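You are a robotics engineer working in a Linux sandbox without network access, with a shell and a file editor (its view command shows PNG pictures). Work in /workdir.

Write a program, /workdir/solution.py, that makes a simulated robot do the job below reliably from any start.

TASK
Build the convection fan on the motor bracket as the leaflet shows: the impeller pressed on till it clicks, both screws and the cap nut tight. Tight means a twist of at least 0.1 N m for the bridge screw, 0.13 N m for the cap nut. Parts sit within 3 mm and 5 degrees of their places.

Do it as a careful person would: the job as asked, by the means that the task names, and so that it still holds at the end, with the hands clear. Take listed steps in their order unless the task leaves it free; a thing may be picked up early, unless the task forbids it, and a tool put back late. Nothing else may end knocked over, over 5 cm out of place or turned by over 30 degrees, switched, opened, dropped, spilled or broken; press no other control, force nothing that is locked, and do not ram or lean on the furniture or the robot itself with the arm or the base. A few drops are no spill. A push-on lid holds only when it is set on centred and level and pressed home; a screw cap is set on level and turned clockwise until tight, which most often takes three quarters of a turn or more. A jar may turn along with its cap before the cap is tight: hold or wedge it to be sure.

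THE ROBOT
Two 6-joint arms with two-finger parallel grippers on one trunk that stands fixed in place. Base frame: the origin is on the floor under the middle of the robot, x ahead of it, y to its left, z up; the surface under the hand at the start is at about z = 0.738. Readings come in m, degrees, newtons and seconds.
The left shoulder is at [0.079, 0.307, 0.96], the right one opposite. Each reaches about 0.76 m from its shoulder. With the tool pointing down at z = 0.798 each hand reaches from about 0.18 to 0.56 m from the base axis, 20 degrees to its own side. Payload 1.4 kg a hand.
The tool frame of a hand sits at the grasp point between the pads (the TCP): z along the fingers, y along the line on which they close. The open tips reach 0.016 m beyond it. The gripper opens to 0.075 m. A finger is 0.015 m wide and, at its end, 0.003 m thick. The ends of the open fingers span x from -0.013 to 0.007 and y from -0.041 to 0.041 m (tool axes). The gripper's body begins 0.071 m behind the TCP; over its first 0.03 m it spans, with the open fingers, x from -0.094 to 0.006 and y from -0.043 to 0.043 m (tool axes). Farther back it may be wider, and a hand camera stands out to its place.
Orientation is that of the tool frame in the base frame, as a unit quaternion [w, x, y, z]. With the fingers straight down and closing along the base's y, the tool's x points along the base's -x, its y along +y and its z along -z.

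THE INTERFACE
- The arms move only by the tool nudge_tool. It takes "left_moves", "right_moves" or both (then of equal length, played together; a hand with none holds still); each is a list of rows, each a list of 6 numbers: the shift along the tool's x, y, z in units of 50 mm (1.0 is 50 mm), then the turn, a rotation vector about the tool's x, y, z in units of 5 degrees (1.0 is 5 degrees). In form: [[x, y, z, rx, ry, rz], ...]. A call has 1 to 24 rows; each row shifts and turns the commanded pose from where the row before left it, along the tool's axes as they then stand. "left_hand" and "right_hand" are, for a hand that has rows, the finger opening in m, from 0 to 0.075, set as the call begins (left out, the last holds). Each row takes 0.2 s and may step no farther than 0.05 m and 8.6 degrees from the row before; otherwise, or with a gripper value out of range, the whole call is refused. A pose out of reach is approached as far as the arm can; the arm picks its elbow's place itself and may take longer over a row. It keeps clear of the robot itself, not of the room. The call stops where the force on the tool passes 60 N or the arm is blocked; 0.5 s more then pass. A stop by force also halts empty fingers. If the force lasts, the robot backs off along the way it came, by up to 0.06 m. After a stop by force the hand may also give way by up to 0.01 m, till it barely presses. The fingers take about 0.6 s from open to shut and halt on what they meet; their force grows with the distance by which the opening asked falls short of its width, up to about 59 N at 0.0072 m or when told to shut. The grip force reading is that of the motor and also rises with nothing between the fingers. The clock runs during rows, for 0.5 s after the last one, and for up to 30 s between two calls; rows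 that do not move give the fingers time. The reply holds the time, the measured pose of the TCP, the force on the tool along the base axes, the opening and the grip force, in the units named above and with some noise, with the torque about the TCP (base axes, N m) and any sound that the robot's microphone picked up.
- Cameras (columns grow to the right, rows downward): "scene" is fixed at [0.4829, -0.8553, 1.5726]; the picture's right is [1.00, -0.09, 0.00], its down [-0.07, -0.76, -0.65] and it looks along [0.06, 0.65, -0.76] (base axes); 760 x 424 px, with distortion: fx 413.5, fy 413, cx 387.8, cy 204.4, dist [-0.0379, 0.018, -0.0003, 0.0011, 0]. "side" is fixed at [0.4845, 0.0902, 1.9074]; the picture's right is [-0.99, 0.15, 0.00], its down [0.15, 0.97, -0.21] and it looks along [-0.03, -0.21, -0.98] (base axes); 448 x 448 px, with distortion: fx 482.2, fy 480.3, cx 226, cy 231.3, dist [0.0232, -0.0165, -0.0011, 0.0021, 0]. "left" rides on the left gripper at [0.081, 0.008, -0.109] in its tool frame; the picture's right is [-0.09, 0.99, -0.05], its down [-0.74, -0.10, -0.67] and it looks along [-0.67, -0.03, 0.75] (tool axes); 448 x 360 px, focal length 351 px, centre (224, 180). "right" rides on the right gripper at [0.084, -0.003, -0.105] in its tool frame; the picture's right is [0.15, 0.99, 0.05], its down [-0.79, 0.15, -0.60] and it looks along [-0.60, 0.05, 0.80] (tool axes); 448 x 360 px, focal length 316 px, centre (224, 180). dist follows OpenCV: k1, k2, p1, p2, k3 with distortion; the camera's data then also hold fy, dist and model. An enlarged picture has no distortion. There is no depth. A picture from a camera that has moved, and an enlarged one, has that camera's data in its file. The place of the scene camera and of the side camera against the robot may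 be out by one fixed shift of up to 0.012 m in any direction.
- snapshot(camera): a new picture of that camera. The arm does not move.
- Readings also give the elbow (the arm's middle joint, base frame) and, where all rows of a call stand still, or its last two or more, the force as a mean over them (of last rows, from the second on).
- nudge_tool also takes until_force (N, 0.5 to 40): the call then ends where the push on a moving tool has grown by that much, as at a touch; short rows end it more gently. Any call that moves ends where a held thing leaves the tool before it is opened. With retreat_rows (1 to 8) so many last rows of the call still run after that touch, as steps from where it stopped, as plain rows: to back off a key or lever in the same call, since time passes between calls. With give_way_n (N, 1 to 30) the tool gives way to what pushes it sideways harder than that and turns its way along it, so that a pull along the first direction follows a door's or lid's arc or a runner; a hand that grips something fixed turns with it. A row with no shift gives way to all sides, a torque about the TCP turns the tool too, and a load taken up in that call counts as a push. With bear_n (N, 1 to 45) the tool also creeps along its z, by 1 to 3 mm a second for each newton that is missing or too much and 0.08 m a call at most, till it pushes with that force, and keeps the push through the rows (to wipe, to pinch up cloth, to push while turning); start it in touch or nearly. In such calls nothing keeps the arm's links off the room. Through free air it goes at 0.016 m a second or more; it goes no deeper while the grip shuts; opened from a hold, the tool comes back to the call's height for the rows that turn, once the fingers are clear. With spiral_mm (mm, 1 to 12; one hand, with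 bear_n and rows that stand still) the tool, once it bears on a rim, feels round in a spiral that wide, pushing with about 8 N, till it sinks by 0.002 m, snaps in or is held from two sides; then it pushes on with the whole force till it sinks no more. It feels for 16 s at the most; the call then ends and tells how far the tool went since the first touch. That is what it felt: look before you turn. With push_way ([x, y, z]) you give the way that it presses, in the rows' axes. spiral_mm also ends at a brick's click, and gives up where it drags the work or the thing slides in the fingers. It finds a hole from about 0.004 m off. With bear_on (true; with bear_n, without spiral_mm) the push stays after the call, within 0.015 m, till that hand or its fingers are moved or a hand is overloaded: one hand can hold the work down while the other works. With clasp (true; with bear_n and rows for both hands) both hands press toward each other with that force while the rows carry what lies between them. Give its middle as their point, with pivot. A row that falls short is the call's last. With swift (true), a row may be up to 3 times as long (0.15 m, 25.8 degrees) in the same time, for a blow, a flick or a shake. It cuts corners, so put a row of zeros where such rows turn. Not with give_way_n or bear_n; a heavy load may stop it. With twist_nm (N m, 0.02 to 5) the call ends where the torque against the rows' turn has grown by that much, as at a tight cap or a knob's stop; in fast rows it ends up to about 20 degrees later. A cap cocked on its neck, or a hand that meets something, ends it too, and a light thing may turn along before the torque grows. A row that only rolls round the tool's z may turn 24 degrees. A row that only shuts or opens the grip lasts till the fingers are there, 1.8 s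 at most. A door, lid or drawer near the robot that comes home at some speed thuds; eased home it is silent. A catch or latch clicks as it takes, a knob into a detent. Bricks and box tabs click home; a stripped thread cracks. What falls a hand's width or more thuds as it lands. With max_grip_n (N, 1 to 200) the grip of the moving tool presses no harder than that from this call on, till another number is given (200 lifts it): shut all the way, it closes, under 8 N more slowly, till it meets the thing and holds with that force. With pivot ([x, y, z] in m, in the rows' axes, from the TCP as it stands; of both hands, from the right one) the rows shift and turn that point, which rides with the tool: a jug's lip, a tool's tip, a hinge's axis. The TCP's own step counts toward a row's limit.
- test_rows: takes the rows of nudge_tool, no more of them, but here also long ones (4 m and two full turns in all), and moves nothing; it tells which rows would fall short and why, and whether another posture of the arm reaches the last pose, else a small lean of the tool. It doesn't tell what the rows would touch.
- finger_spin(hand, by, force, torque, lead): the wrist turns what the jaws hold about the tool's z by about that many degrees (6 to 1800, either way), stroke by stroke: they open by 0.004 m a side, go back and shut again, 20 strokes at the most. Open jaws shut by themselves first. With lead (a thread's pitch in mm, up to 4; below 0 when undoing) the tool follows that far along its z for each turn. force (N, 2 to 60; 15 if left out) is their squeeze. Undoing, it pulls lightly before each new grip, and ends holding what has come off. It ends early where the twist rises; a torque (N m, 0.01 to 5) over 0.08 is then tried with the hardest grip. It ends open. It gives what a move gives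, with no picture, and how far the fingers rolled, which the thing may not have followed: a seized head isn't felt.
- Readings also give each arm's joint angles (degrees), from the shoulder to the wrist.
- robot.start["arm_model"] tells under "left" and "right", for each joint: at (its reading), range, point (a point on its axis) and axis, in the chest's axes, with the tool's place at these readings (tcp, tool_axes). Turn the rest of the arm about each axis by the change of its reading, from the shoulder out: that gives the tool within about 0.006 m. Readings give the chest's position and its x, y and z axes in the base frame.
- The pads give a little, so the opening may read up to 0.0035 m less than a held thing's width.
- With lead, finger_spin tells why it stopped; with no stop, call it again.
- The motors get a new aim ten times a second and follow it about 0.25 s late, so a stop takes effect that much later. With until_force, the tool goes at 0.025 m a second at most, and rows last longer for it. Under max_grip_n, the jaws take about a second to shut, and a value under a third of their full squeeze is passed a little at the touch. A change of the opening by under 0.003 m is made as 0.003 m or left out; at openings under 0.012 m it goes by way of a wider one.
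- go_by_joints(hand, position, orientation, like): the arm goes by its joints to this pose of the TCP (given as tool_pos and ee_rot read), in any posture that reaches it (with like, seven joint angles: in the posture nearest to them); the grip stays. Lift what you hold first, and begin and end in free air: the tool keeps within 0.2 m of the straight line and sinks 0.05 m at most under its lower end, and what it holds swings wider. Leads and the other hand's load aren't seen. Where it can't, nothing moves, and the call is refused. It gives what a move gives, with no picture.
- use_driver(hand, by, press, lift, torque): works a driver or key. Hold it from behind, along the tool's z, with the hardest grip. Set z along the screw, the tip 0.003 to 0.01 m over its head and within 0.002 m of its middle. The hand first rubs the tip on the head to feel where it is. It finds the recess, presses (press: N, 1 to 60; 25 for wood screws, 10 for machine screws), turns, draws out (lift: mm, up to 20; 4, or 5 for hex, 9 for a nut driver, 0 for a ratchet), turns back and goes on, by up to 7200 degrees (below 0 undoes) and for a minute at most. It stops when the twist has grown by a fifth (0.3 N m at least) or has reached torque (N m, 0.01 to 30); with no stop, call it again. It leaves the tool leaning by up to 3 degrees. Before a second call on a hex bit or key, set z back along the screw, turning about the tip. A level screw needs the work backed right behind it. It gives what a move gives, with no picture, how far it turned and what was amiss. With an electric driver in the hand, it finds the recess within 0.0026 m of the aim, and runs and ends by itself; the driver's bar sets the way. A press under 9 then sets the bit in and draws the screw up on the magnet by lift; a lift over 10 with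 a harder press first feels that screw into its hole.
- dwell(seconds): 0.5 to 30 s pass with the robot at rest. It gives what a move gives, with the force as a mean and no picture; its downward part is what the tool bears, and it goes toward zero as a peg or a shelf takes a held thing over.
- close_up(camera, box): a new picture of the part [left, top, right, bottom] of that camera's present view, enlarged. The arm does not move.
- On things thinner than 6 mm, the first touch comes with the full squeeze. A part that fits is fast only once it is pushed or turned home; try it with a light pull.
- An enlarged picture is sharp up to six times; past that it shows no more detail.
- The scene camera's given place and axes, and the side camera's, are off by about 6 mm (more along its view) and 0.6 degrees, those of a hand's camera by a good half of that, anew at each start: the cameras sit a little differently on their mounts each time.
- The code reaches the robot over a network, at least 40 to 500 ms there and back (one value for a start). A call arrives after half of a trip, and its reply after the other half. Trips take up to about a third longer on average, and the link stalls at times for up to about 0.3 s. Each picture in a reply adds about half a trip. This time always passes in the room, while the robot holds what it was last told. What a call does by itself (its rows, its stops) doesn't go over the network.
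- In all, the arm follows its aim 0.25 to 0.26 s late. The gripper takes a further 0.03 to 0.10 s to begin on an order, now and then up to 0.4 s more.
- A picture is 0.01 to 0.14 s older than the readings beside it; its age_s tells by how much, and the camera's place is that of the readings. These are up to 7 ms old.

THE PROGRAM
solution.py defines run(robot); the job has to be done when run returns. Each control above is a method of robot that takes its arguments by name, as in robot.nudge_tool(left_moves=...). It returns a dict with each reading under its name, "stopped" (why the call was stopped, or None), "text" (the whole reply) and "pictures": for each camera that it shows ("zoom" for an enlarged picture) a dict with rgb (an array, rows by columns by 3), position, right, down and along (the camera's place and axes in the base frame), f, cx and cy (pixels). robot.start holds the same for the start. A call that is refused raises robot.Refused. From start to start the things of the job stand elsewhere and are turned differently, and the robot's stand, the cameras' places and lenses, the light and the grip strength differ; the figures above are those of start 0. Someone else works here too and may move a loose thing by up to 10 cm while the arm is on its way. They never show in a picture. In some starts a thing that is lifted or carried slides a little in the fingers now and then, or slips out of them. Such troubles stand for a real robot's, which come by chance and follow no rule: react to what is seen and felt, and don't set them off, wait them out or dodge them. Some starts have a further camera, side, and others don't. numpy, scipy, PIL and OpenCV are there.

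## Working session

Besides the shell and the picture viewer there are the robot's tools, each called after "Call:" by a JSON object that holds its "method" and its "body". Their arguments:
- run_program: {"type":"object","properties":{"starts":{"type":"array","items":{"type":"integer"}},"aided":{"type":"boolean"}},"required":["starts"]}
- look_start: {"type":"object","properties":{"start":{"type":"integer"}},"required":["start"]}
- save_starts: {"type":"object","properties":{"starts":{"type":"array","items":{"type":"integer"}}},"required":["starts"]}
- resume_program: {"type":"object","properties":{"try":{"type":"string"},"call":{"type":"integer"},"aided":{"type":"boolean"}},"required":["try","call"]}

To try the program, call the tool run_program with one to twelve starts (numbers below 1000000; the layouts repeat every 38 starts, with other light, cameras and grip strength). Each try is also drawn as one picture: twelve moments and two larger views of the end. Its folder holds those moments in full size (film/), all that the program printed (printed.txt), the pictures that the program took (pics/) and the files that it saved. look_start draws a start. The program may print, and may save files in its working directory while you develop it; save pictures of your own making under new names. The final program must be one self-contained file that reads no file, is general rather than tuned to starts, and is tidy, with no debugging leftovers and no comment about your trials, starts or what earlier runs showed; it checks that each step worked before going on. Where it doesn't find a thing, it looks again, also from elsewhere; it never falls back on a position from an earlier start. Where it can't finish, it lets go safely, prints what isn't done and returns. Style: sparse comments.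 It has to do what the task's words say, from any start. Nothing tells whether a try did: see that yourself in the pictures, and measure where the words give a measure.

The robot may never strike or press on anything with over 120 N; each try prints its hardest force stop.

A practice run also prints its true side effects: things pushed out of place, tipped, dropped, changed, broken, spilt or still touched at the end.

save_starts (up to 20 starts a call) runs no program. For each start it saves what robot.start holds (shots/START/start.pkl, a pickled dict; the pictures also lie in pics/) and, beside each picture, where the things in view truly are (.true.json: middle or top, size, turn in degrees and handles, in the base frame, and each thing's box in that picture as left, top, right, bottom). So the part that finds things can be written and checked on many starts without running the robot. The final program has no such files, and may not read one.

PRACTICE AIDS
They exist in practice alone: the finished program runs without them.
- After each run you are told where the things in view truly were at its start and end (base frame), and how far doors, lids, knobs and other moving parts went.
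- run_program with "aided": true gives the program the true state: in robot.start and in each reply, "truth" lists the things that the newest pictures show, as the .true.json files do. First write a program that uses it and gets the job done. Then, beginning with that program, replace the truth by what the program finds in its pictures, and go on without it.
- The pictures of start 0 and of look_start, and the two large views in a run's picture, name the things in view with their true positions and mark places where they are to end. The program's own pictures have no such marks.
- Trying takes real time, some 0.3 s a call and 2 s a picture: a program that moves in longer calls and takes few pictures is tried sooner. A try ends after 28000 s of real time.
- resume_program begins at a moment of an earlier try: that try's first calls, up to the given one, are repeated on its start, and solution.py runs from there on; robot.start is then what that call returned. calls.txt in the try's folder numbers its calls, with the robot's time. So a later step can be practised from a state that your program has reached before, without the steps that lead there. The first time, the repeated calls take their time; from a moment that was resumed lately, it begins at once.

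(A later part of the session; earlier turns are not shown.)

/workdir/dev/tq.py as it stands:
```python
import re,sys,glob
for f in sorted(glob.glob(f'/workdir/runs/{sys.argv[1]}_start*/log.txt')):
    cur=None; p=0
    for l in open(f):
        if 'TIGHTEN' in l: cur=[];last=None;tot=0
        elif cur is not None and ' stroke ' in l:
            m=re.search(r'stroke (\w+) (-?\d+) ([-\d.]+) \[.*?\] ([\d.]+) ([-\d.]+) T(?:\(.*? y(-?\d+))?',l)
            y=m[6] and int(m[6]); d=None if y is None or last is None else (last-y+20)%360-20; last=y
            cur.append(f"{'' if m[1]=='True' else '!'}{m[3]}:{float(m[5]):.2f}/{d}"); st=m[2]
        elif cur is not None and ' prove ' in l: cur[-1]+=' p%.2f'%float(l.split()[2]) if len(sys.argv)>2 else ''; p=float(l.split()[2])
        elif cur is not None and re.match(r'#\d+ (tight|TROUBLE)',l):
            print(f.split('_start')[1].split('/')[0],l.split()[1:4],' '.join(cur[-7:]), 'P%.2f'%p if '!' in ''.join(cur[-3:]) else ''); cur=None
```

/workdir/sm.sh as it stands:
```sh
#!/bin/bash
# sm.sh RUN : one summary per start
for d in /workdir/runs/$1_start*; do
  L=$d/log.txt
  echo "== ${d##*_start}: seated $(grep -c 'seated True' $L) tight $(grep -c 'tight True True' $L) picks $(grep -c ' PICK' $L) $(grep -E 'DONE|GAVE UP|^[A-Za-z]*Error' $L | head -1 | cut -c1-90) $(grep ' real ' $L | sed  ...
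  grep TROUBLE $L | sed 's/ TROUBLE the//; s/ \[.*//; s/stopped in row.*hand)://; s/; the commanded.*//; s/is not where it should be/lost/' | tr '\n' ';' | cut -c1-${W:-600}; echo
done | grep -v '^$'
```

Call:
{"method": "run_program", "body": {"starts": [20,21,22,23,24,25,26,27,28,29,30,31], "aided": true}}

```text
start 20: the program ran to its end; ended at 4637 s after 2354 calls; force stops 1, the hardest at 60 N; side effects: none; picture: runs/041_start20/film.png
truly, at the start (base frame, m): motor bracket middle [0.477, 0.016, 0.762], turned -75.0 degrees; long spacer middle [0.322, -0.066, 0.741], turned 5.0 degrees; short spacer middle [0.557, 0.03, 0.739], turned -80.0 degrees; long spacer middle [0.307, 0.092, 0.741], turned -149.0 degrees; short spacer middle [0.356, -0.146, 0.739], turned -102.0 degrees; motor rotor middle [0.387, -0.065, 0.793], turned -59.0 degrees; motor stator middle [0.385, 0.174, 0.748], turned -134.0 degrees; thrust bush middle [0.473, 0.147, 0.738], turned -158.0 degrees; bearing bridge middle [0.454, -0.137, 0.738], turned -110.0 degrees; cooling disc middle [0.375, 0.001, 0.739], turned -102.0 degrees; shaft collar middle [0.384, -0.284, 0.739], turned 90.0 degrees; fiber washer middle [0.537, -0.168, 0.747], turned 113.0 degrees; bridge screw middle [0.603, 0.092, 0.737], turned 82.0 degrees; bridge screw middle [0.295, 0.134, 0.737], turned -147.0 degrees; fan impeller middle [0.593, -0.33, 0.742], turned 37.0 degrees; cap nut middle [0.408, -0.344, 0.742], turned -144.0 degrees
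truly, at the end (base frame, m): motor bracket middle [0.396, -0.053, 0.762], turned 145.0 degrees; long spacer middle [0.375, -0.039, 0.748], turned -109.0 degrees; short spacer middle [0.375, -0.039, 0.781], turned -144.0 degrees; long spacer middle [0.417, -0.068, 0.748], turned 114.0 degrees; short spacer middle [0.417, -0.069, 0.782], turned -156.0 degrees; motor rotor middle [0.397, -0.053, 0.8], turned 130.0 degrees; motor stator middle [0.383, -0.044, 0.77], turned 145.0 degrees; thrust bush middle [0.396, -0.053, 0.781], turned 11.0 degrees; bearing bridge middle [0.397, -0.053, 0.792], turned 145.0 degrees; cooling disc middle [0.397, -0.053, 0.812], turned 116.0 degrees; shaft collar middle [0.397, -0.053, 0.824], turned 21.0 degrees; fiber washer middle [0.397, -0.053, 0.846], turned -57.0 degrees; bridge screw middle [0.375, -0.038, 0.792], turned -177.0 degrees; bridge screw middle [0.417, -0.068, 0.792], turned -91.0 degrees; fan impeller middle [0.397, -0.053, 0.839], turned -109.0 degrees; cap nut middle [0.397, -0.053, 0.857], turned 161.0 degrees
GAVE UP the nut is not to be found

start 21: the program ran to its end; ended at 2314 s after 1271 calls; force stops 0; side effects: none; picture: runs/041_start21/film.png
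truly, at the start (base frame, m): motor bracket middle [0.523, -0.044, 0.771], turned -172.0 degrees; long spacer middle [0.482, -0.194, 0.75], turned -79.0 degrees; short spacer middle [0.362, 0.188, 0.748], turned -11.0 degrees; long spacer middle [0.368, 0.329, 0.75], turned 174.0 degrees; short spacer middle [0.394, -0.241, 0.748], turned 141.0 degrees; motor rotor middle [0.529, 0.137, 0.802], turned 126.0 degrees; motor stator middle [0.415, 0.173, 0.757], turned 95.0 degrees; thrust bush middle [0.409, -0.104, 0.748], turned 113.0 degrees; bearing bridge middle [0.32, -0.149, 0.747], turned -57.0 degrees; cooling disc middle [0.417, -0.165, 0.748], turned 76.0 degrees; shaft collar middle [0.416, 0.087, 0.748], turned -115.0 degrees; fiber washer middle [0.332, 0.045, 0.757], turned 113.0 degrees; bridge screw middle [0.436, 0.416, 0.747], turned 103.0 degrees; bridge screw middle [0.329, 0.134, 0.747], turned 145.0 degrees; fan impeller middle [0.43, -0.381, 0.751], turned 88.0 degrees; cap nut middle [0.308, -0.334, 0.751], turned -123.0 degrees
truly, at the end (base frame, m): motor bracket middle [0.39, -0.067, 0.771], turned 128.0 degrees; long spacer middle [0.405, -0.087, 0.757], turned -89.0 degrees; short spacer middle [0.373, -0.045, 0.791], turned -71.0 degrees; long spacer middle [0.373, -0.046, 0.757], turned 117.0 degrees; short spacer middle [0.406, -0.087, 0.791], turned 127.0 degrees; motor rotor middle [0.39, -0.067, 0.809], turned 65.0 degrees; motor stator middle [0.38, -0.053, 0.78], turned 127.0 degrees; thrust bush middle [0.39, -0.067, 0.791], turned 97.0 degrees; bearing bridge middle [0.39, -0.067, 0.801], turned -52.0 degrees; cooling disc middle [0.39, -0.067, 0.821], turned 46.0 degrees; shaft collar middle [0.389, -0.067, 0.833],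 turned -136.0 degrees; fiber washer middle [0.389, -0.066, 0.856], turned 65.0 degrees; bridge screw middle [0.374, -0.046, 0.802], turned -161.0 degrees; fan impeller middle [0.39, -0.067, 0.849], turned 94.0 degrees; cap nut middle [0.39, -0.067, 0.867], turned -97.0 degrees; return box right lid wing middle [0.399, 0.682, 0.744], turned to 0.0 degrees (shut 90.0, open 0.0)
truly, parts that move: return box right lid wing turns from 90 (shut) to 0 (open) degrees: 0 at the start, 0 to 0 on the way, 0 at the end

start 22: the program ran to its end; ended at 2223 s after 1237 calls; force stops 0; side effects: none; picture: runs/041_start22/film.png
truly, at the start (base frame, m): motor bracket middle [0.473, -0.002, 0.777], turned -104.0 degrees; long spacer middle [0.323, 0.051, 0.756], turned -148.0 degrees; short spacer middle [0.536, 0.233, 0.754], turned 107.0 degrees; long spacer middle [0.357, -0.102, 0.756], turned 119.0 degrees; short spacer middle [0.42, -0.213, 0.754], turned 115.0 degrees; motor rotor middle [0.55, 0.109, 0.808], turned -64.0 degrees; motor stator middle [0.442, 0.187, 0.763], turned -88.0 degrees; thrust bush middle [0.346, 0.03, 0.753], turned 167.0 degrees; bearing bridge middle [0.358, 0.214, 0.753], turned -107.0 degrees; cooling disc middle [0.332, -0.214, 0.754], turned 6.0 degrees; shaft collar middle [0.352, -0.157, 0.754], turned 123.0 degrees; fiber washer middle [0.61, -0.181, 0.764], turned 88.0 degrees; bridge screw middle [0.607, 0.231, 0.752], turned 180.0 degrees; bridge screw middle [0.359, 0.086, 0.752], turned -138.0 degrees; fan impeller middle [0.556, -0.316, 0.757], turned -90.0 degrees; cap nut middle [0.429, -0.389, 0.757], turned -138.0 degrees
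truly, at the end (base frame, m): motor bracket middle [0.392, -0.078, 0.777], turned -58.0 degrees; long spacer middle [0.379, -0.056, 0.763], turned -172.0 degrees; short spacer middle [0.405, -0.1, 0.797], turned 48.0 degrees; long spacer middle [0.406, -0.1, 0.763], turned 59.0 degrees; short spacer middle [0.379, -0.057, 0.797], turned 154.0 degrees; motor rotor middle [0.392, -0.078, 0.815], turned -108.0 degrees; motor stator middle [0.4, -0.092, 0.785], turned -58.0 degrees; thrust bush middle [0.392, -0.078, 0.796], turned 135.0 degrees; bearing bridge middle [0.392, -0.078, 0.807], turned -58.0 degrees; cooling disc middle [0.392, -0.078, 0.827], turned -20.0 degrees; shaft collar middle [0.392, -0.078, 0.839], turned 91.0 degrees; fiber washer middle [0.392, -0.078, 0.861], turned 71.0 degrees; bridge screw middle [0.379, -0.056, 0.807], turned 168.0 degrees; fan impeller middle [0.392, -0.078, 0.854], turned -42.0 degrees; cap nut middle [0.392, -0.078, 0.872], turned -132.0 degrees; burnt element middle [0.374, -0.73, 0.764], turned -76.0 degrees

start 23: the program ran to its end; ended at 2471 s after 1173 calls; force stops 0; side effects: none; picture: runs/041_start23/film.png
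truly, at the start (base frame, m): motor bracket middle [0.598, -0.108, 0.779], turned -106.0 degrees; long spacer middle [0.704, -0.115, 0.758], turned -99.0 degrees; short spacer middle [0.519, -0.195, 0.756], turned 20.0 degrees; long spacer middle [0.5, -0.09, 0.758], turned -178.0 degrees; short spacer middle [0.373, -0.348, 0.756], turned 116.0 degrees; motor rotor middle [0.395, 0.019, 0.809], turned 88.0 degrees; motor stator middle [0.545, 0.086, 0.764], turned -92.0 degrees; thrust bush middle [0.511, -0.343, 0.755], turned -19.0 degrees; bearing bridge middle [0.44, -0.348, 0.754], turned -52.0 degrees; cooling disc middle [0.484, -0.141, 0.756], turned -82.0 degrees; shaft collar middle [0.509, -0.377, 0.756], turned -112.0 degrees; fiber washer middle [0.549, -0.272, 0.765], turned -103.0 degrees; bridge screw middle [0.557, 0.148, 0.754], turned -93.0 degrees; bridge screw middle [0.61, 0.248, 0.754], turned 120.0 degrees; fan impeller middle [0.662, -0.39, 0.759], turned 1.0 degrees; cap nut middle [0.466, 0.189, 0.758], turned -55.0 degrees
truly, at the end (base frame, m): motor bracket middle [0.43, -0.148, 0.779], turned -78.0 degrees; long spacer middle [0.436, -0.174, 0.765], turned -160.0 degrees; short spacer middle [0.426, -0.123, 0.798], turned 65.0 degrees; long spacer middle [0.425, -0.123, 0.765], turned -130.0 degrees; short spacer middle [0.436, -0.173, 0.798], turned -132.0 degrees; motor rotor middle [0.43, -0.148, 0.816], turned 33.0 degrees; motor stator middle [0.434, -0.164, 0.787], turned -78.0 degrees; thrust bush middle [0.43, -0.148, 0.798], turned -36.0 degrees; bearing bridge middle [0.43, -0.148, 0.809], turned 102.0 degrees; cooling disc middle [0.43, -0.148, 0.829], turned -87.0 degrees; shaft collar middle [0.43, -0.148, 0.841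], turned -120.0 degrees; fiber washer middle [0.43, -0.148, 0.863], turned -71.0 degrees; bridge screw middle [0.425, -0.123, 0.809], turned 155.0 degrees; bridge screw middle [0.436, -0.173, 0.809], turned -69.0 degrees; fan impeller middle [0.43, -0.148, 0.856], turned 3.0 degrees; cap nut middle [0.43, -0.148, 0.874], turned -101.0 degrees

start 24: the program ran to its end; ended at 1396 s after 764 calls; force stops 0; side effects: none; picture: runs/041_start24/film.png
truly, at the start (base frame, m): motor bracket middle [0.658, 0.049, 0.774], turned -66.0 degrees; long spacer middle [0.661, -0.078, 0.753], turned -180.0 degrees; short spacer middle [0.417, 0.201, 0.751], turned 79.0 degrees; long spacer middle [0.562, 0.3, 0.753], turned 79.0 degrees; short spacer middle [0.694, -0.331, 0.751], turned 94.0 degrees; motor rotor middle [0.419, 0.04, 0.805], turned 137.0 degrees; motor stator middle [0.571, 0.201, 0.76], turned -69.0 degrees; thrust bush middle [0.546, 0.032, 0.751], turned -91.0 degrees; bearing bridge middle [0.501, 0.032, 0.75], turned -50.0 degrees; cooling disc middle [0.455, -0.024, 0.751], turned -2.0 degrees; shaft collar middle [0.53, 0.382, 0.751], turned 129.0 degrees; fiber washer middle [0.497, 0.141, 0.761], turned -126.0 degrees; bridge screw middle [0.464, 0.086, 0.749], turned 76.0 degrees; bridge screw middle [0.69, 0.289, 0.749], turned 60.0 degrees; fan impeller middle [0.556, -0.213, 0.754], turned -36.0 degrees; cap nut middle [0.584, -0.373, 0.754], turned 122.0 degrees
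truly, at the end (base frame, m): motor bracket middle [0.408, 0.213, 0.774], turned -92.0 degrees; long spacer middle [0.407, 0.187, 0.76], turned -143.0 degrees; short spacer middle [0.408, 0.238, 0.794], turned 121.0 degrees; long spacer middle [0.409, 0.239, 0.76], turned 79.0 degrees; short spacer middle [0.407, 0.187, 0.794], turned 117.0 degrees; motor rotor middle [0.408, 0.213, 0.812], turned 168.0 degrees; motor stator middle [0.407, 0.197, 0.782], turned -92.0 degrees; thrust bush middle [0.408, 0.213, 0.794], turned -48.0 degrees; bearing bridge middle [0.408, 0.212, 0.804], turned -91.0 degrees; cooling disc middle [0.455, -0.024, 0.751], turned -2.0 degrees; shaft collar middle [0.53, 0.382, 0.751], turned 129.0 degrees; fiber washer middle [0.497, 0.141, 0.761], turned -126.0 degrees; bridge screw middle [0.409, 0.239, 0.805], turned 124.0 degrees; bridge screw middle [0.69, 0.289, 0.749], turned 60.0 degrees; fan impeller middle [0.556, -0.213, 0.754], turned -36.0 degrees; cap nut middle [0.584, -0.373, 0.754], turned 122.0 degrees
GAVE UP the screw cannot be taken where it lies

start 25: the program ran to its end; ended at 2717 s after 1262 calls; force stops 0; side effects: none; picture: runs/041_start25/film.png
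truly, at the start (base frame, m): motor bracket middle [0.482, -0.01, 0.767], turned -21.0 degrees; long spacer middle [0.348, -0.256, 0.746], turned -146.0 degrees; short spacer middle [0.38, 0.024, 0.744], turned -53.0 degrees; long spacer middle [0.311, 0.015, 0.746], turned -150.0 degrees; short spacer middle [0.623, -0.141, 0.744], turned -27.0 degrees; motor rotor middle [0.468, 0.324, 0.797], turned 93.0 degrees; motor stator middle [0.343, 0.204, 0.752], turned 14.0 degrees; thrust bush middle [0.327, 0.33, 0.743], turned 78.0 degrees; bearing bridge middle [0.452, -0.278, 0.742], turned -81.0 degrees; cooling disc middle [0.46, -0.152, 0.744], turned 86.0 degrees; shaft collar middle [0.453, 0.255, 0.744], turned -147.0 degrees; fiber washer middle [0.577, -0.136, 0.753], turned 104.0 degrees; bridge screw middle [0.482, 0.454, 0.742], turned -18.0 degrees; bridge screw middle [0.283, 0.259, 0.742], turned -165.0 degrees; fan impeller middle [0.587, -0.325, 0.747], turned -100.0 degrees; cap nut middle [0.336, -0.102, 0.746], turned -2.0 degrees
truly, at the end (base frame, m): motor bracket middle [0.388, -0.062, 0.767], turned 53.0 degrees; long spacer middle [0.372, -0.083, 0.752], turned -98.0 degrees; short spacer middle [0.373, -0.083, 0.786], turned -91.0 degrees; long spacer middle [0.403, -0.041, 0.752], turned -85.0 degrees; short spacer middle [0.405, -0.042, 0.786], turned 3.0 degrees; motor rotor middle [0.388, -0.063, 0.804], turned 155.0 degrees; motor stator middle [0.398, -0.049, 0.775], turned 52.0 degrees; thrust bush middle [0.388, -0.063, 0.786], turned 88.0 degrees; bearing bridge middle [0.388, -0.063, 0.796], turned 52.0 degrees; cooling disc middle [0.388, -0.063, 0.816], turned -161.0 degrees; fiber washer middle [0.387, -0.063, 0.851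], turned 176.0 degrees; bridge screw middle [0.404, -0.041, 0.797], turned 142.0 degrees; bridge screw middle [0.372, -0.083, 0.797], turned 50.0 degrees; fan impeller middle [0.388, -0.063, 0.844], turned 110.0 degrees; cap nut middle [0.388, -0.063, 0.862], turned 110.0 degrees; screw block middle [0.372, 0.382, 0.747], turned -55.0 degrees

start 26: the program ran to its end; ended at 2200 s after 1152 calls; force stops 0; side effects: none; picture: runs/041_start26/film.png
truly, at the start (base frame, m): motor bracket middle [0.426, 0.046, 0.766], turned 1.0 degrees; long spacer middle [0.36, -0.314, 0.745], turned -61.0 degrees; short spacer middle [0.31, -0.049, 0.743], turned 150.0 degrees; long spacer middle [0.383, -0.053, 0.745], turned 45.0 degrees; short spacer middle [0.295, 0.175, 0.743], turned -52.0 degrees; motor rotor middle [0.421, 0.246, 0.797], turned -98.0 degrees; motor stator middle [0.251, 0.351, 0.752], turned -171.0 degrees; thrust bush middle [0.253, 0.206, 0.742], turned -90.0 degrees; bearing bridge middle [0.364, 0.206, 0.742], turned -74.0 degrees; cooling disc middle [0.447, -0.052, 0.743], turned -110.0 degrees; shaft collar middle [0.449, -0.146, 0.743], turned -68.0 degrees; fiber washer middle [0.353, -0.27, 0.752], turned -81.0 degrees; bridge screw middle [0.408, 0.45, 0.741], turned -79.0 degrees; bridge screw middle [0.34, 0.456, 0.741], turned 28.0 degrees; fan impeller middle [0.525, -0.263, 0.746], turned 179.0 degrees; cap nut middle [0.408, -0.152, 0.746], turned -4.0 degrees
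truly, at the end (base frame, m): motor bracket middle [0.35, 0.023, 0.766], turned 46.0 degrees; long spacer middle [0.333, 0.004, 0.752], turned -9.0 degrees; short spacer middle [0.368, 0.041, 0.786], turned 67.0 degrees; long spacer middle [0.369, 0.041, 0.752], turned 42.0 degrees; short spacer middle [0.332, 0.005, 0.786], turned -114.0 degrees; motor rotor middle [0.35, 0.023, 0.804], turned -147.0 degrees; motor stator middle [0.362, 0.035, 0.774], turned 46.0 degrees; thrust bush middle [0.35, 0.023, 0.785], turned -93.0 degrees; bearing bridge middle [0.35, 0.022, 0.796], turned 46.0 degrees; cooling disc middle [0.35, 0.023, 0.816], turned -117.0 degrees; shaft collar middle [0.35, 0.023, 0.828], turned -48.0 degrees; fiber washer middle [0.35, 0.023, 0.851], turned -55.0 degrees; bridge screw middle [0.368, 0.042, 0.796], turned 160.0 degrees; bridge screw middle [0.332, 0.004, 0.796], turned -109.0 degrees; fan impeller middle [0.35, 0.023, 0.844], turned -72.0 degrees; cap nut middle [0.35, 0.023, 0.861], turned -42.0 degrees

start 27: the program ran to its end; ended at 2523 s after 1199 calls; force stops 0; side effects: none; picture: runs/041_start27/film.png
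truly, at the start (base frame, m): motor bracket middle [0.518, 0.086, 0.769], turned 179.0 degrees; long spacer middle [0.31, 0.425, 0.748], turned -34.0 degrees; short spacer middle [0.522, -0.021, 0.746], turned 78.0 degrees; long spacer middle [0.346, -0.224, 0.748], turned -102.0 degrees; short spacer middle [0.629, -0.027, 0.746], turned -168.0 degrees; motor rotor middle [0.385, 0.13, 0.8], turned -127.0 degrees; motor stator middle [0.428, 0.25, 0.755], turned 172.0 degrees; thrust bush middle [0.319, 0.117, 0.746], turned -175.0 degrees; bearing bridge middle [0.345, -0.089, 0.745], turned -38.0 degrees; cooling disc middle [0.498, -0.124, 0.746], turned 124.0 degrees; shaft collar middle [0.602, -0.095, 0.746], turned 50.0 degrees; fiber washer middle [0.475, -0.027, 0.755], turned 114.0 degrees; bridge screw middle [0.522, 0.415, 0.745], turned 20.0 degrees; bridge screw middle [0.321, 0.204, 0.745], turned 6.0 degrees; fan impeller middle [0.584, -0.279, 0.749], turned 116.0 degrees; cap nut middle [0.307, 0.043, 0.749], turned 80.0 degrees
truly, at the end (base frame, m): motor bracket middle [0.349, -0.071, 0.769], turned 113.0 degrees; long spacer middle [0.339, -0.048, 0.755], turned -129.0 degrees; short spacer middle [0.36, -0.094, 0.789], turned 148.0 degrees; long spacer middle [0.359, -0.095, 0.755], turned -13.0 degrees; short spacer middle [0.34, -0.047, 0.789], turned 89.0 degrees; motor rotor middle [0.35, -0.071, 0.807], turned 38.0 degrees; motor stator middle [0.343, -0.056, 0.778], turned 113.0 degrees; thrust bush middle [0.35, -0.071, 0.789], turned -9.0 degrees; bearing bridge middle [0.35, -0.071, 0.799], turned -67.0 degrees; cooling disc middle [0.35, -0.071, 0.819], turned -52.0 degrees; shaft collar middle [0.349, -0.071, 0.831],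 turned -132.0 degrees; fiber washer middle [0.35, -0.071, 0.854], turned -58.0 degrees; fan impeller middle [0.35, -0.071, 0.847], turned 63.0 degrees; cap nut middle [0.35, -0.071, 0.865], turned -110.0 degrees; screw block middle [0.407, 0.465, 0.749], turned -39.0 degrees; return box lid middle [0.399, 0.802, 0.742], turned to 0.0 degrees (shut 90.0, open 0.0)
truly, parts that move: return box lid turns from 90 (shut) to 0 (open) degrees: 0 at the start, 0 to 0 on the way, 0 at the end

start 28: the program ran to its end; ended at 1294 s after 645 calls; force stops 0; side effects: none; picture: runs/041_start28/film.png
truly, at the start (base frame, m): motor bracket middle [0.62, 0.01, 0.76], turned 109.0 degrees; long spacer middle [0.442, -0.153, 0.739], turned -87.0 degrees; short spacer middle [0.419, -0.08, 0.737], turned 99.0 degrees; long spacer middle [0.436, -0.11, 0.739], turned 148.0 degrees; short spacer middle [0.416, -0.172, 0.737], turned -152.0 degrees; motor rotor middle [0.377, 0.183, 0.791], turned -59.0 degrees; motor stator middle [0.49, 0.148, 0.746], turned 41.0 degrees; thrust bush middle [0.507, -0.03, 0.736], turned 148.0 degrees; bearing bridge middle [0.394, 0.321, 0.736], turned -60.0 degrees; cooling disc middle [0.471, 0.025, 0.737], turned 168.0 degrees; shaft collar middle [0.504, -0.068, 0.737], turned 170.0 degrees; fiber washer middle [0.505, -0.127, 0.745], turned -102.0 degrees; bridge screw middle [0.764, 0.228, 0.735], turned -29.0 degrees; bridge screw middle [0.461, 0.224, 0.735], turned -105.0 degrees; fan impeller middle [0.58, -0.277, 0.74], turned -39.0 degrees; cap nut middle [0.709, -0.09, 0.74], turned -55.0 degrees
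truly, at the end (base frame, m): motor bracket middle [0.421, 0.101, 0.76], turned 61.0 degrees; long spacer middle [0.434, 0.124, 0.746], turned -38.0 degrees; short spacer middle [0.409, 0.079, 0.78], turned 135.0 degrees; long spacer middle [0.409, 0.078, 0.746], turned -174.0 degrees; short spacer middle [0.435, 0.124, 0.78], turned -115.0 degrees; motor rotor middle [0.422, 0.101, 0.798], turned -68.0 degrees; motor stator middle [0.43, 0.115, 0.768], turned 61.0 degrees; thrust bush middle [0.422, 0.101, 0.779], turned 160.0 degrees; bearing bridge middle [0.422, 0.1, 0.79], turned 61.0 degrees; cooling disc middle [0.47, 0.458, 0.737], turned -135.0 degrees; shaft collar middle [0.504, -0.068, 0.737], turned 170.0 degrees; fiber washer middle [0.505, -0.127, 0.745], turned -102.0 degrees; bridge screw middle [0.409, 0.078, 0.79], turned -31.0 degrees; fan impeller middle [0.58, -0.277, 0.74], turned -39.0 degrees; cap nut middle [0.709, -0.09, 0.74], turned -55.0 degrees; return box right lid wing middle [0.324, 0.694, 0.733], turned to 0.0 degrees (shut 90.0, open 0.0)
truly, parts that move: return box right lid wing turns from 90 (shut) to 0 (open) degrees: 0 at the start, 0 to 0 on the way, 0 at the end
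GAVE UP the screw cannot be taken where it lies

start 29: the program ran to its end; ended at 2491 s after 1396 calls; force stops 0; side effects: none; picture: runs/041_start29/film.png
truly, at the start (base frame, m): motor bracket middle [0.467, -0.05, 0.776], turned -99.0 degrees; long spacer middle [0.4, 0.339, 0.755], turned 36.0 degrees; short spacer middle [0.548, -0.142, 0.753], turned -37.0 degrees; long spacer middle [0.243, -0.385, 0.755], turned 119.0 degrees; short spacer middle [0.294, -0.238, 0.753], turned 82.0 degrees; motor rotor middle [0.6, -0.099, 0.807], turned 67.0 degrees; motor stator middle [0.42, 0.19, 0.762], turned -77.0 degrees; thrust bush middle [0.367, -0.071, 0.753], turned 128.0 degrees; bearing bridge middle [0.362, 0.019, 0.752], turned 49.0 degrees; cooling disc middle [0.383, -0.17, 0.753], turned -26.0 degrees; shaft collar middle [0.285, -0.173, 0.753], turned -33.0 degrees; fiber washer middle [0.615, 0.024, 0.762], turned -124.0 degrees; bridge screw middle [0.614, -0.022, 0.752], turned -34.0 degrees; bridge screw middle [0.655, 0.157, 0.752], turned -49.0 degrees; fan impeller middle [0.596, -0.342, 0.756], turned 93.0 degrees; cap nut middle [0.32, -0.101, 0.756], turned -96.0 degrees
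truly, at the end (base frame, m): motor bracket middle [0.353, -0.014, 0.776], turned -46.0 degrees; long spacer middle [0.336, 0.005, 0.762], turned -22.0 degrees; short spacer middle [0.371, -0.032, 0.796], turned 78.0 degrees; long spacer middle [0.372, -0.032, 0.762], turned 130.0 degrees; short spacer middle [0.335, 0.004, 0.796], turned 149.0 degrees; motor rotor middle [0.353, -0.014, 0.814], turned 78.0 degrees; motor stator middle [0.364, -0.025, 0.785], turned -45.0 degrees; thrust bush middle [0.354, -0.014, 0.796], turned 109.0 degrees; bearing bridge middle [0.353, -0.014, 0.806], turned -46.0 degrees; cooling disc middle [0.353, -0.014, 0.826], turned -12.0 degrees; shaft collar middle [0.353, -0.014, 0.838], turned -48.0 degrees; fiber washer middle [0.353, -0.014, 0.861], turned -128.0 degrees; bridge screw middle [0.335, 0.004, 0.807], turned -167.0 degrees; bridge screw middle [0.371, -0.033, 0.807], turned -176.0 degrees; fan impeller middle [0.353, -0.014, 0.854], turned -137.0 degrees; cap nut middle [0.353, -0.014, 0.872], turned -69.0 degrees

start 30: the program ran to its end; ended at 2205 s after 1260 calls; force stops 0; side effects: none; picture: runs/041_start30/film.png
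truly, at the start (base frame, m): motor bracket middle [0.521, -0.027, 0.764], turned -5.0 degrees; long spacer middle [0.548, 0.154, 0.743], turned 142.0 degrees; short spacer middle [0.548, -0.195, 0.741], turned -176.0 degrees; long spacer middle [0.51, -0.157, 0.743], turned -110.0 degrees; short spacer middle [0.415, -0.237, 0.741], turned -84.0 degrees; motor rotor middle [0.313, 0.136, 0.794], turned -122.0 degrees; motor stator middle [0.407, 0.208, 0.749], turned -172.0 degrees; thrust bush middle [0.312, 0.262, 0.74], turned -92.0 degrees; bearing bridge middle [0.377, -0.084, 0.739], turned 124.0 degrees; cooling disc middle [0.381, -0.162, 0.741], turned 9.0 degrees; shaft collar middle [0.389, -0.308, 0.741], turned 20.0 degrees; fiber washer middle [0.623, -0.171, 0.751], turned -105.0 degrees; bridge screw middle [0.391, 0.245, 0.739], turned -26.0 degrees; bridge screw middle [0.385, 0.092, 0.739], turned 159.0 degrees; fan impeller middle [0.549, -0.344, 0.744], turned -39.0 degrees; cap nut middle [0.482, -0.22, 0.743], turned 160.0 degrees
truly, at the end (base frame, m): motor bracket middle [0.402, -0.081, 0.764], turned -57.0 degrees; long spacer middle [0.388, -0.058, 0.75], turned 99.0 degrees; short spacer middle [0.416, -0.102, 0.783], turned -172.0 degrees; long spacer middle [0.417, -0.102, 0.75], turned -150.0 degrees; short spacer middle [0.388, -0.059, 0.783], turned -43.0 degrees; motor rotor middle [0.402, -0.081, 0.801], turned -158.0 degrees; motor stator middle [0.411, -0.093, 0.772], turned -56.0 degrees; thrust bush middle [0.403, -0.081, 0.783], turned -127.0 degrees; bearing bridge middle [0.402, -0.081, 0.794], turned 123.0 degrees; cooling disc middle [0.402, -0.081, 0.814], turned -21.0 degrees; shaft collar middle [0.402,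 -0.081, 0.826], turned 26.0 degrees; fiber washer middle [0.402, -0.081, 0.848], turned -62.0 degrees; bridge screw middle [0.388, -0.059, 0.794], turned -107.0 degrees; bridge screw middle [0.416, -0.103, 0.794], turned 35.0 degrees; fan impeller middle [0.402, -0.081, 0.841], turned 7.0 degrees; cap nut middle [0.402, -0.081, 0.859], turned 142.0 degrees

start 31: the program ran to its end; ended at 1893 s after 783 calls; force stops 0; side effects: none; picture: runs/041_start31/film.png
truly, at the start (base frame, m): motor bracket middle [0.509, -0.004, 0.772], turned 170.0 degrees; long spacer middle [0.319, -0.108, 0.751], turned -20.0 degrees; short spacer middle [0.338, -0.032, 0.749], turned 6.0 degrees; long spacer middle [0.298, -0.07, 0.751], turned -131.0 degrees; short spacer middle [0.407, -0.163, 0.749], turned -172.0 degrees; motor rotor middle [0.319, 0.182, 0.803], turned -38.0 degrees; motor stator middle [0.33, 0.12, 0.758], turned 30.0 degrees; thrust bush middle [0.464, 0.352, 0.748], turned 148.0 degrees; bearing bridge middle [0.27, 0.212, 0.748], turned -99.0 degrees; cooling disc middle [0.468, -0.23, 0.749], turned -73.0 degrees; shaft collar middle [0.478, -0.298, 0.749], turned 120.0 degrees; fiber washer middle [0.613, -0.175, 0.758], turned 89.0 degrees; bridge screw middle [0.412, 0.385, 0.747], turned 136.0 degrees; bridge screw middle [0.348, 0.068, 0.747], turned -27.0 degrees; fan impeller middle [0.608, -0.31, 0.752], turned -156.0 degrees; cap nut middle [0.512, -0.152, 0.752], turned -72.0 degrees
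truly, at the end (base frame, m): motor bracket middle [0.375, 0.019, 0.772], turned 1.0 degrees; long spacer middle [0.348, 0.019, 0.758], turned -172.0 degrees; short spacer middle [0.401, 0.019, 0.792], turned 153.0 degrees; long spacer middle [0.4, 0.02, 0.758], turned 157.0 degrees; short spacer middle [0.349, 0.018, 0.792], turned 67.0 degrees; motor rotor middle [0.375, 0.019, 0.81], turned 166.0 degrees; motor stator middle [0.391, 0.02, 0.78], turned 2.0 degrees; thrust bush middle [0.374, 0.019, 0.791], turned -61.0 degrees; bearing bridge middle [0.375, 0.019, 0.802], turned -179.0 degrees; cooling disc middle [0.468, -0.23, 0.749], turned -73.0 degrees; shaft collar middle [0.478, -0.298, 0.749], turned 120.0 degrees; fiber washer middle [0.613, -0.175, 0.758], turned 89.0 degrees; bridge screw middle [0.349, 0.019, 0.802], turned -131.0 degrees; fan impeller middle [0.608, -0.31, 0.752], turned -156.0 degrees; cap nut middle [0.512, -0.152, 0.752], turned -72.0 degrees; return box lid flap middle [0.346, 0.581, 0.745], turned to 0.0 degrees (shut 90.0, open 0.0)
truly, parts that move: return box lid flap turns from 90 (shut) to 0 (open) degrees: 0 at the start, 0 to 0 on the way, 0 at the end
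GAVE UP the screw cannot be taken where it lies
```

```bash
cd /workdir; ./sm.sh 041; python3 dev/tq.py 041; wc -l src/*.py
```

```text
== 20: seated 15 tight 2 picks 26 #2351 GAVE UP the nut is not to be found Traceback (most recent call last): #2354 real 6418 cpu 411 MB 244
#450 short spacer has slid in the fingers;#519 right arm was stopped:  the force on the tool passed its limit at 60 N (the readings are from after the stop);#531 right arm was stopped:  the held thing left the tool;#759 grip on the screw missed;#766 screw has moved;#780 left arm cannot reach that far;#1076 disc does not go on;#1142 impeller has moved;#1190 washer has moved;#1193 washer has moved;#1363 fingers find nothing to turn;#1420 nut lost;#1616 nut is not to be found;#1765 nut is not to be found;#1909 nut is not to be found;#2057 nut is not to be found;#2205 nut is not to be found;#2351 
== 21: seated 15 tight 3 picks 18 #1269 DONE #1271 real 5218 cpu 211 MB 270
#557 fingers find nothing to turn;
== 22: seated 15 tight 3 picks 20 #1235 DONE #1237 real 4929 cpu 190 MB 270
#374 bush cannot be made out between the fingers;#378 bush lost;
== 23: seated 15 tight 3 picks 23 #1170 DONE #1173 real 4336 cpu 170 MB 269
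#157 long spacer lost;#335 stator is pushed aside;#976 washer has moved;#990 washer has slid in the fingers;
== 24: seated 9 tight 1 picks 14 #761 GAVE UP the screw cannot be taken where it lies Traceback (most recent call last): #764 real 2836 cpu 156 MB 260
#293 stator lost;#407 short spacer has slid in the fingers;#756 screw cannot be taken where it lies;#757 screw cannot be taken where it lies;#758 screw cannot be taken where it lies;#759 screw cannot be taken where it lies;#760 screw cannot be taken where it lies;#761 screw cannot be taken where it lies;
== 25: seated 15 tight 3 picks 21 #1259 DONE #1262 real 5980 cpu 226 MB 271
#628 screw has moved;#966 nut has moved;#1166 fingers find nothing to turn;#1201 fingers find nothing to turn;
== 26: seated 15 tight 3 picks 19 #1150 DONE #1152 real 4399 cpu 269 MB 266
#933 collar does not go on;
== 27: seated 15 tight 3 picks 18 #1197 DONE #1199 real 5306 cpu 206 MB 269
#1150 fingers find nothing to turn;
== 28: seated 9 tight 1 picks 12 #642 GAVE UP the screw cannot be taken where it lies Traceback (most recent call last): #645 real 2702 cpu 171 MB 258
#637 screw cannot be taken where it lies;#638 screw cannot be taken where it lies;#639 screw cannot be taken where it lies;#640 screw cannot be taken where it lies;#641 screw cannot be taken where it lies;#642 screw cannot be taken where it lies;
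== 29: seated 15 tight 3 picks 23 #1394 DONE #1396 real 5185 cpu 229 MB 274
#277 left arm was stopped:  the held thing left the tool;
== 30: seated 15 tight 3 picks 22 #1257 DONE #1260 real 4688 cpu 225 MB 246
#398 short spacer has slid in the fingers;#725 screw lost;#743 screw has moved;#1037 impeller has slid in the fingers;#1109 washer has slid in the fingers;
== 31: seated 9 tight 0 picks 13 #780 GAVE UP the screw cannot be taken where it lies Traceback (most recent call last): #783 real 3427 cpu 327 MB 261
#640 right arm was stopped: out of reach;#688 fingers find nothing to turn;#734 screw lost;#775 screw cannot be taken where it lies;#776 screw cannot be taken where it lies;#777 screw cannot be taken where it lies;#778 screw cannot be taken where it lies;#779 screw cannot be taken where it lies;#780 screw cannot be taken where it lies;
20 ['tight', 'True', 'True'] 3.68:0.00/94 3.93:-0.01/95 4.18:0.05/95 4.43:0.04/94 4.67:0.08/94 4.92:0.20/93 5.16:0.32/61 
20 ['tight', 'True', 'True'] 4.22:0.13/70 4.41:0.09/70 4.59:0.03/69 4.78:0.12/69 4.96:0.15/68 5.14:0.35/65 5.32:0.28/65 
20 ['TROUBLE', 'the', 'fingers'] 3.89:0.04/127 4.22:0.01/126 4.54:0.02/127 4.87:0.06/126 5.2:0.02/127 5.52:0.03/127 5.84:0.60/122 
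20 ['TROUBLE', 'the', 'nut'] 5.96:0.42/None !5.99:-0.01/5 P0.23
21 ['TROUBLE', 'the', 'fingers'] 0.23:0.01/None 
21 ['tight', 'True', 'True'] 4.6:0.04/55 4.74:0.09/53 4.88:0.11/52 5.02:0.13/51 5.16:0.16/51 5.3:0.23/45 5.43:0.37/15 
21 ['tight', 'True', 'True'] 3.88:0.09/79 4.09:0.07/77 4.29:0.06/78 4.5:0.03/78 4.71:0.11/79 4.91:0.20/77 5.11:0.34/52 
21 ['tight', 'True', 'True'] 2.95:0.05/189 3.45:0.07/191 3.94:0.04/190 4.43:0.10/189 4.92:0.05/189 5.41:0.06/189 !5.59:0.02/69 P0.24
22 ['tight', 'True', 'True'] 4.47:0.08/79 4.67:0.12/75 4.88:0.14/59 5.07:0.25/45 5.28:0.07/12 5.48:0.14/8 5.68:0.18/3 
22 ['tight', 'True', 'True'] 3.95:0.03/94 4.2:0.01/93 4.44:0.06/94 4.69:0.08/95 4.94:0.10/90 5.18:0.20/43 5.43:0.22/21 
22 ['tight', 'True', 'True'] 3.44:0.00/189 3.93:0.01/189 4.42:-0.04/187 !4.44:0.04/8 4.93:0.03/235 !4.95:0.02/11 !5.44:0.05/234 P0.26
23 ['tight', 'True', 'True'] 3.7:0.14/95 3.95:0.04/95 4.19:0.19/93 4.44:0.18/93 4.68:0.07/94 4.93:0.21/94 5.17:0.37/80 
23 ['tight', 'True', 'True'] 4.06:0.03/71 4.25:0.18/69 4.43:0.01/70 4.61:0.03/70 4.8:0.12/70 4.98:0.25/70 5.16:0.24/68 
23 ['tight', 'True', 'True'] 2.95:0.08/191 3.44:0.05/190 3.93:0.03/191 4.42:0.02/191 4.91:0.05/191 5.41:0.06/192 !5.57:0.03/63 P0.22
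24 ['tight', 'True', 'True'] 4.42:0.07/71 4.61:0.08/72 4.79:0.06/68 4.97:0.12/68 5.15:0.15/68 5.33:0.19/14 5.52:0.21/0 
25 ['tight', 'True', 'True'] 4.04:0.22/78 4.24:0.09/77 4.45:0.07/78 4.65:0.12/79 4.85:0.21/75 5.05:0.35/61 5.24:0.33/25 
25 ['tight', 'True', 'True'] 3.82:0.08/87 4.05:0.11/86 4.28:0.12/87 4.5:0.00/86 4.73:0.06/87 4.95:0.22/86 5.17:0.18/74 
25 ['TROUBLE', 'the', 'fingers'] 4.07:0.04/126 4.39:0.02/126 4.72:0.05/126 5.04:0.01/126 !5.12:0.04/30 5.43:0.48/169 5.75:0.17/89 P0.04
25 ['TROUBLE', 'the', 'fingers'] 6.15:0.86/None 
25 ['tight', 'True', 'True'] 6.26:0.36/None !6.31:0.03/0 P0.22
26 ['tight', 'True', 'True'] 4.09:0.03/79 4.29:0.04/77 4.49:0.04/79 4.7:0.15/77 4.9:0.18/68 5.1:0.23/64 5.3:0.33/5 
26 ['tight', 'True', 'True'] 4.1:0.13/86 4.33:0.04/87 4.56:0.05/87 4.79:0.08/89 5.01:0.21/85 5.24:0.20/36 5.46:0.24/10 
26 ['tight', 'True', 'True'] 2.95:0.05/190 3.44:0.01/190 3.93:0.05/190 4.42:0.04/190 4.92:0.05/190 5.41:0.03/190 !5.67:-0.01/103 P0.30
27 ['tight', 'True', 'True'] 3.86:0.07/85 4.08:0.03/85 4.31:0.02/86 4.54:0.09/86 4.76:0.15/84 4.99:0.28/73 5.21:0.29/37 
27 ['tight', 'True', 'True'] 4.1:0.07/80 4.3:0.09/78 4.51:0.11/78 4.71:0.05/79 4.92:0.19/75 5.12:0.21/52 5.32:0.26/7 
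27 ['TROUBLE', 'the', 'fingers'] 2.95:0.07/190 3.45:0.06/190 3.94:0.05/191 4.43:0.07/190 4.92:0.04/192 5.42:0.03/190 5.91:0.13/178 
27 ['tight', 'True', 'True'] !5.96:0.02/None P0.22
28 ['tight', 'True', 'True'] 3.89:0.07/79 4.09:0.06/77 4.3:0.00/79 4.5:0.02/78 4.7:0.17/77 4.91:0.16/75 5.11:0.24/49 
29 ['tight', 'True', 'True'] 4.04:0.14/77 4.24:0.27/77 4.44:0.18/78 4.64:0.09/75 4.84:0.23/73 5.04:0.21/76 5.24:0.28/53 
29 ['tight', 'True', 'True'] 4.12:0.03/86 4.35:0.21/85 4.58:0.01/87 4.81:0.07/86 5.03:0.10/85 5.25:0.41/81 5.48:0.24/50 
29 ['tight', 'True', 'True'] !2.87:0.04/5 !2.89:0.01/54 3.39:0.05/236 3.88:0.00/191 !3.95:0.05/26 4.44:0.04/238 !4.51:0.03/28 P0.27
30 ['tight', 'True', 'True'] 4.08:0.02/77 4.28:0.03/76 4.48:0.05/78 4.69:0.13/78 4.89:0.18/67 5.09:0.16/14 5.3:0.18/6 
30 ['tight', 'True', 'True'] 3.85:0.03/84 4.07:0.04/85 4.3:0.04/85 4.52:0.05/85 4.75:0.06/83 4.97:0.22/79 5.2:0.26/38 
30 ['tight', 'True', 'True'] 2.95:0.05/190 3.44:0.03/190 3.93:0.04/190 4.42:0.02/188 4.91:0.03/190 5.41:0.04/190 !5.67:0.04/102 P0.24
31 ['TROUBLE', 'the', 'right'] 3.7:0.18/102 3.96:0.18/100 4.23:0.22/101 4.49:0.24/102 4.76:0.12/100 5.02:0.26/99 5.28:0.32/97 
31 ['TROUBLE', 'the', 'fingers'] 5.55:0.28/None 
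31 ['TROUBLE', 'the', 'screw']  
   146 src/a_geom.py
   124 src/b_shapes.py
    68 src/c_parts.py
   197 src/d_vision.py
   101 src/e_belief.py
   273 src/f_arm.py
   134 src/g_world.py
   129 src/h_space.py
   219 src/i_plan.py
   654 src/j_skills.py
   343 src/k_find.py
   256 src/l_job.py
  2644 total
```

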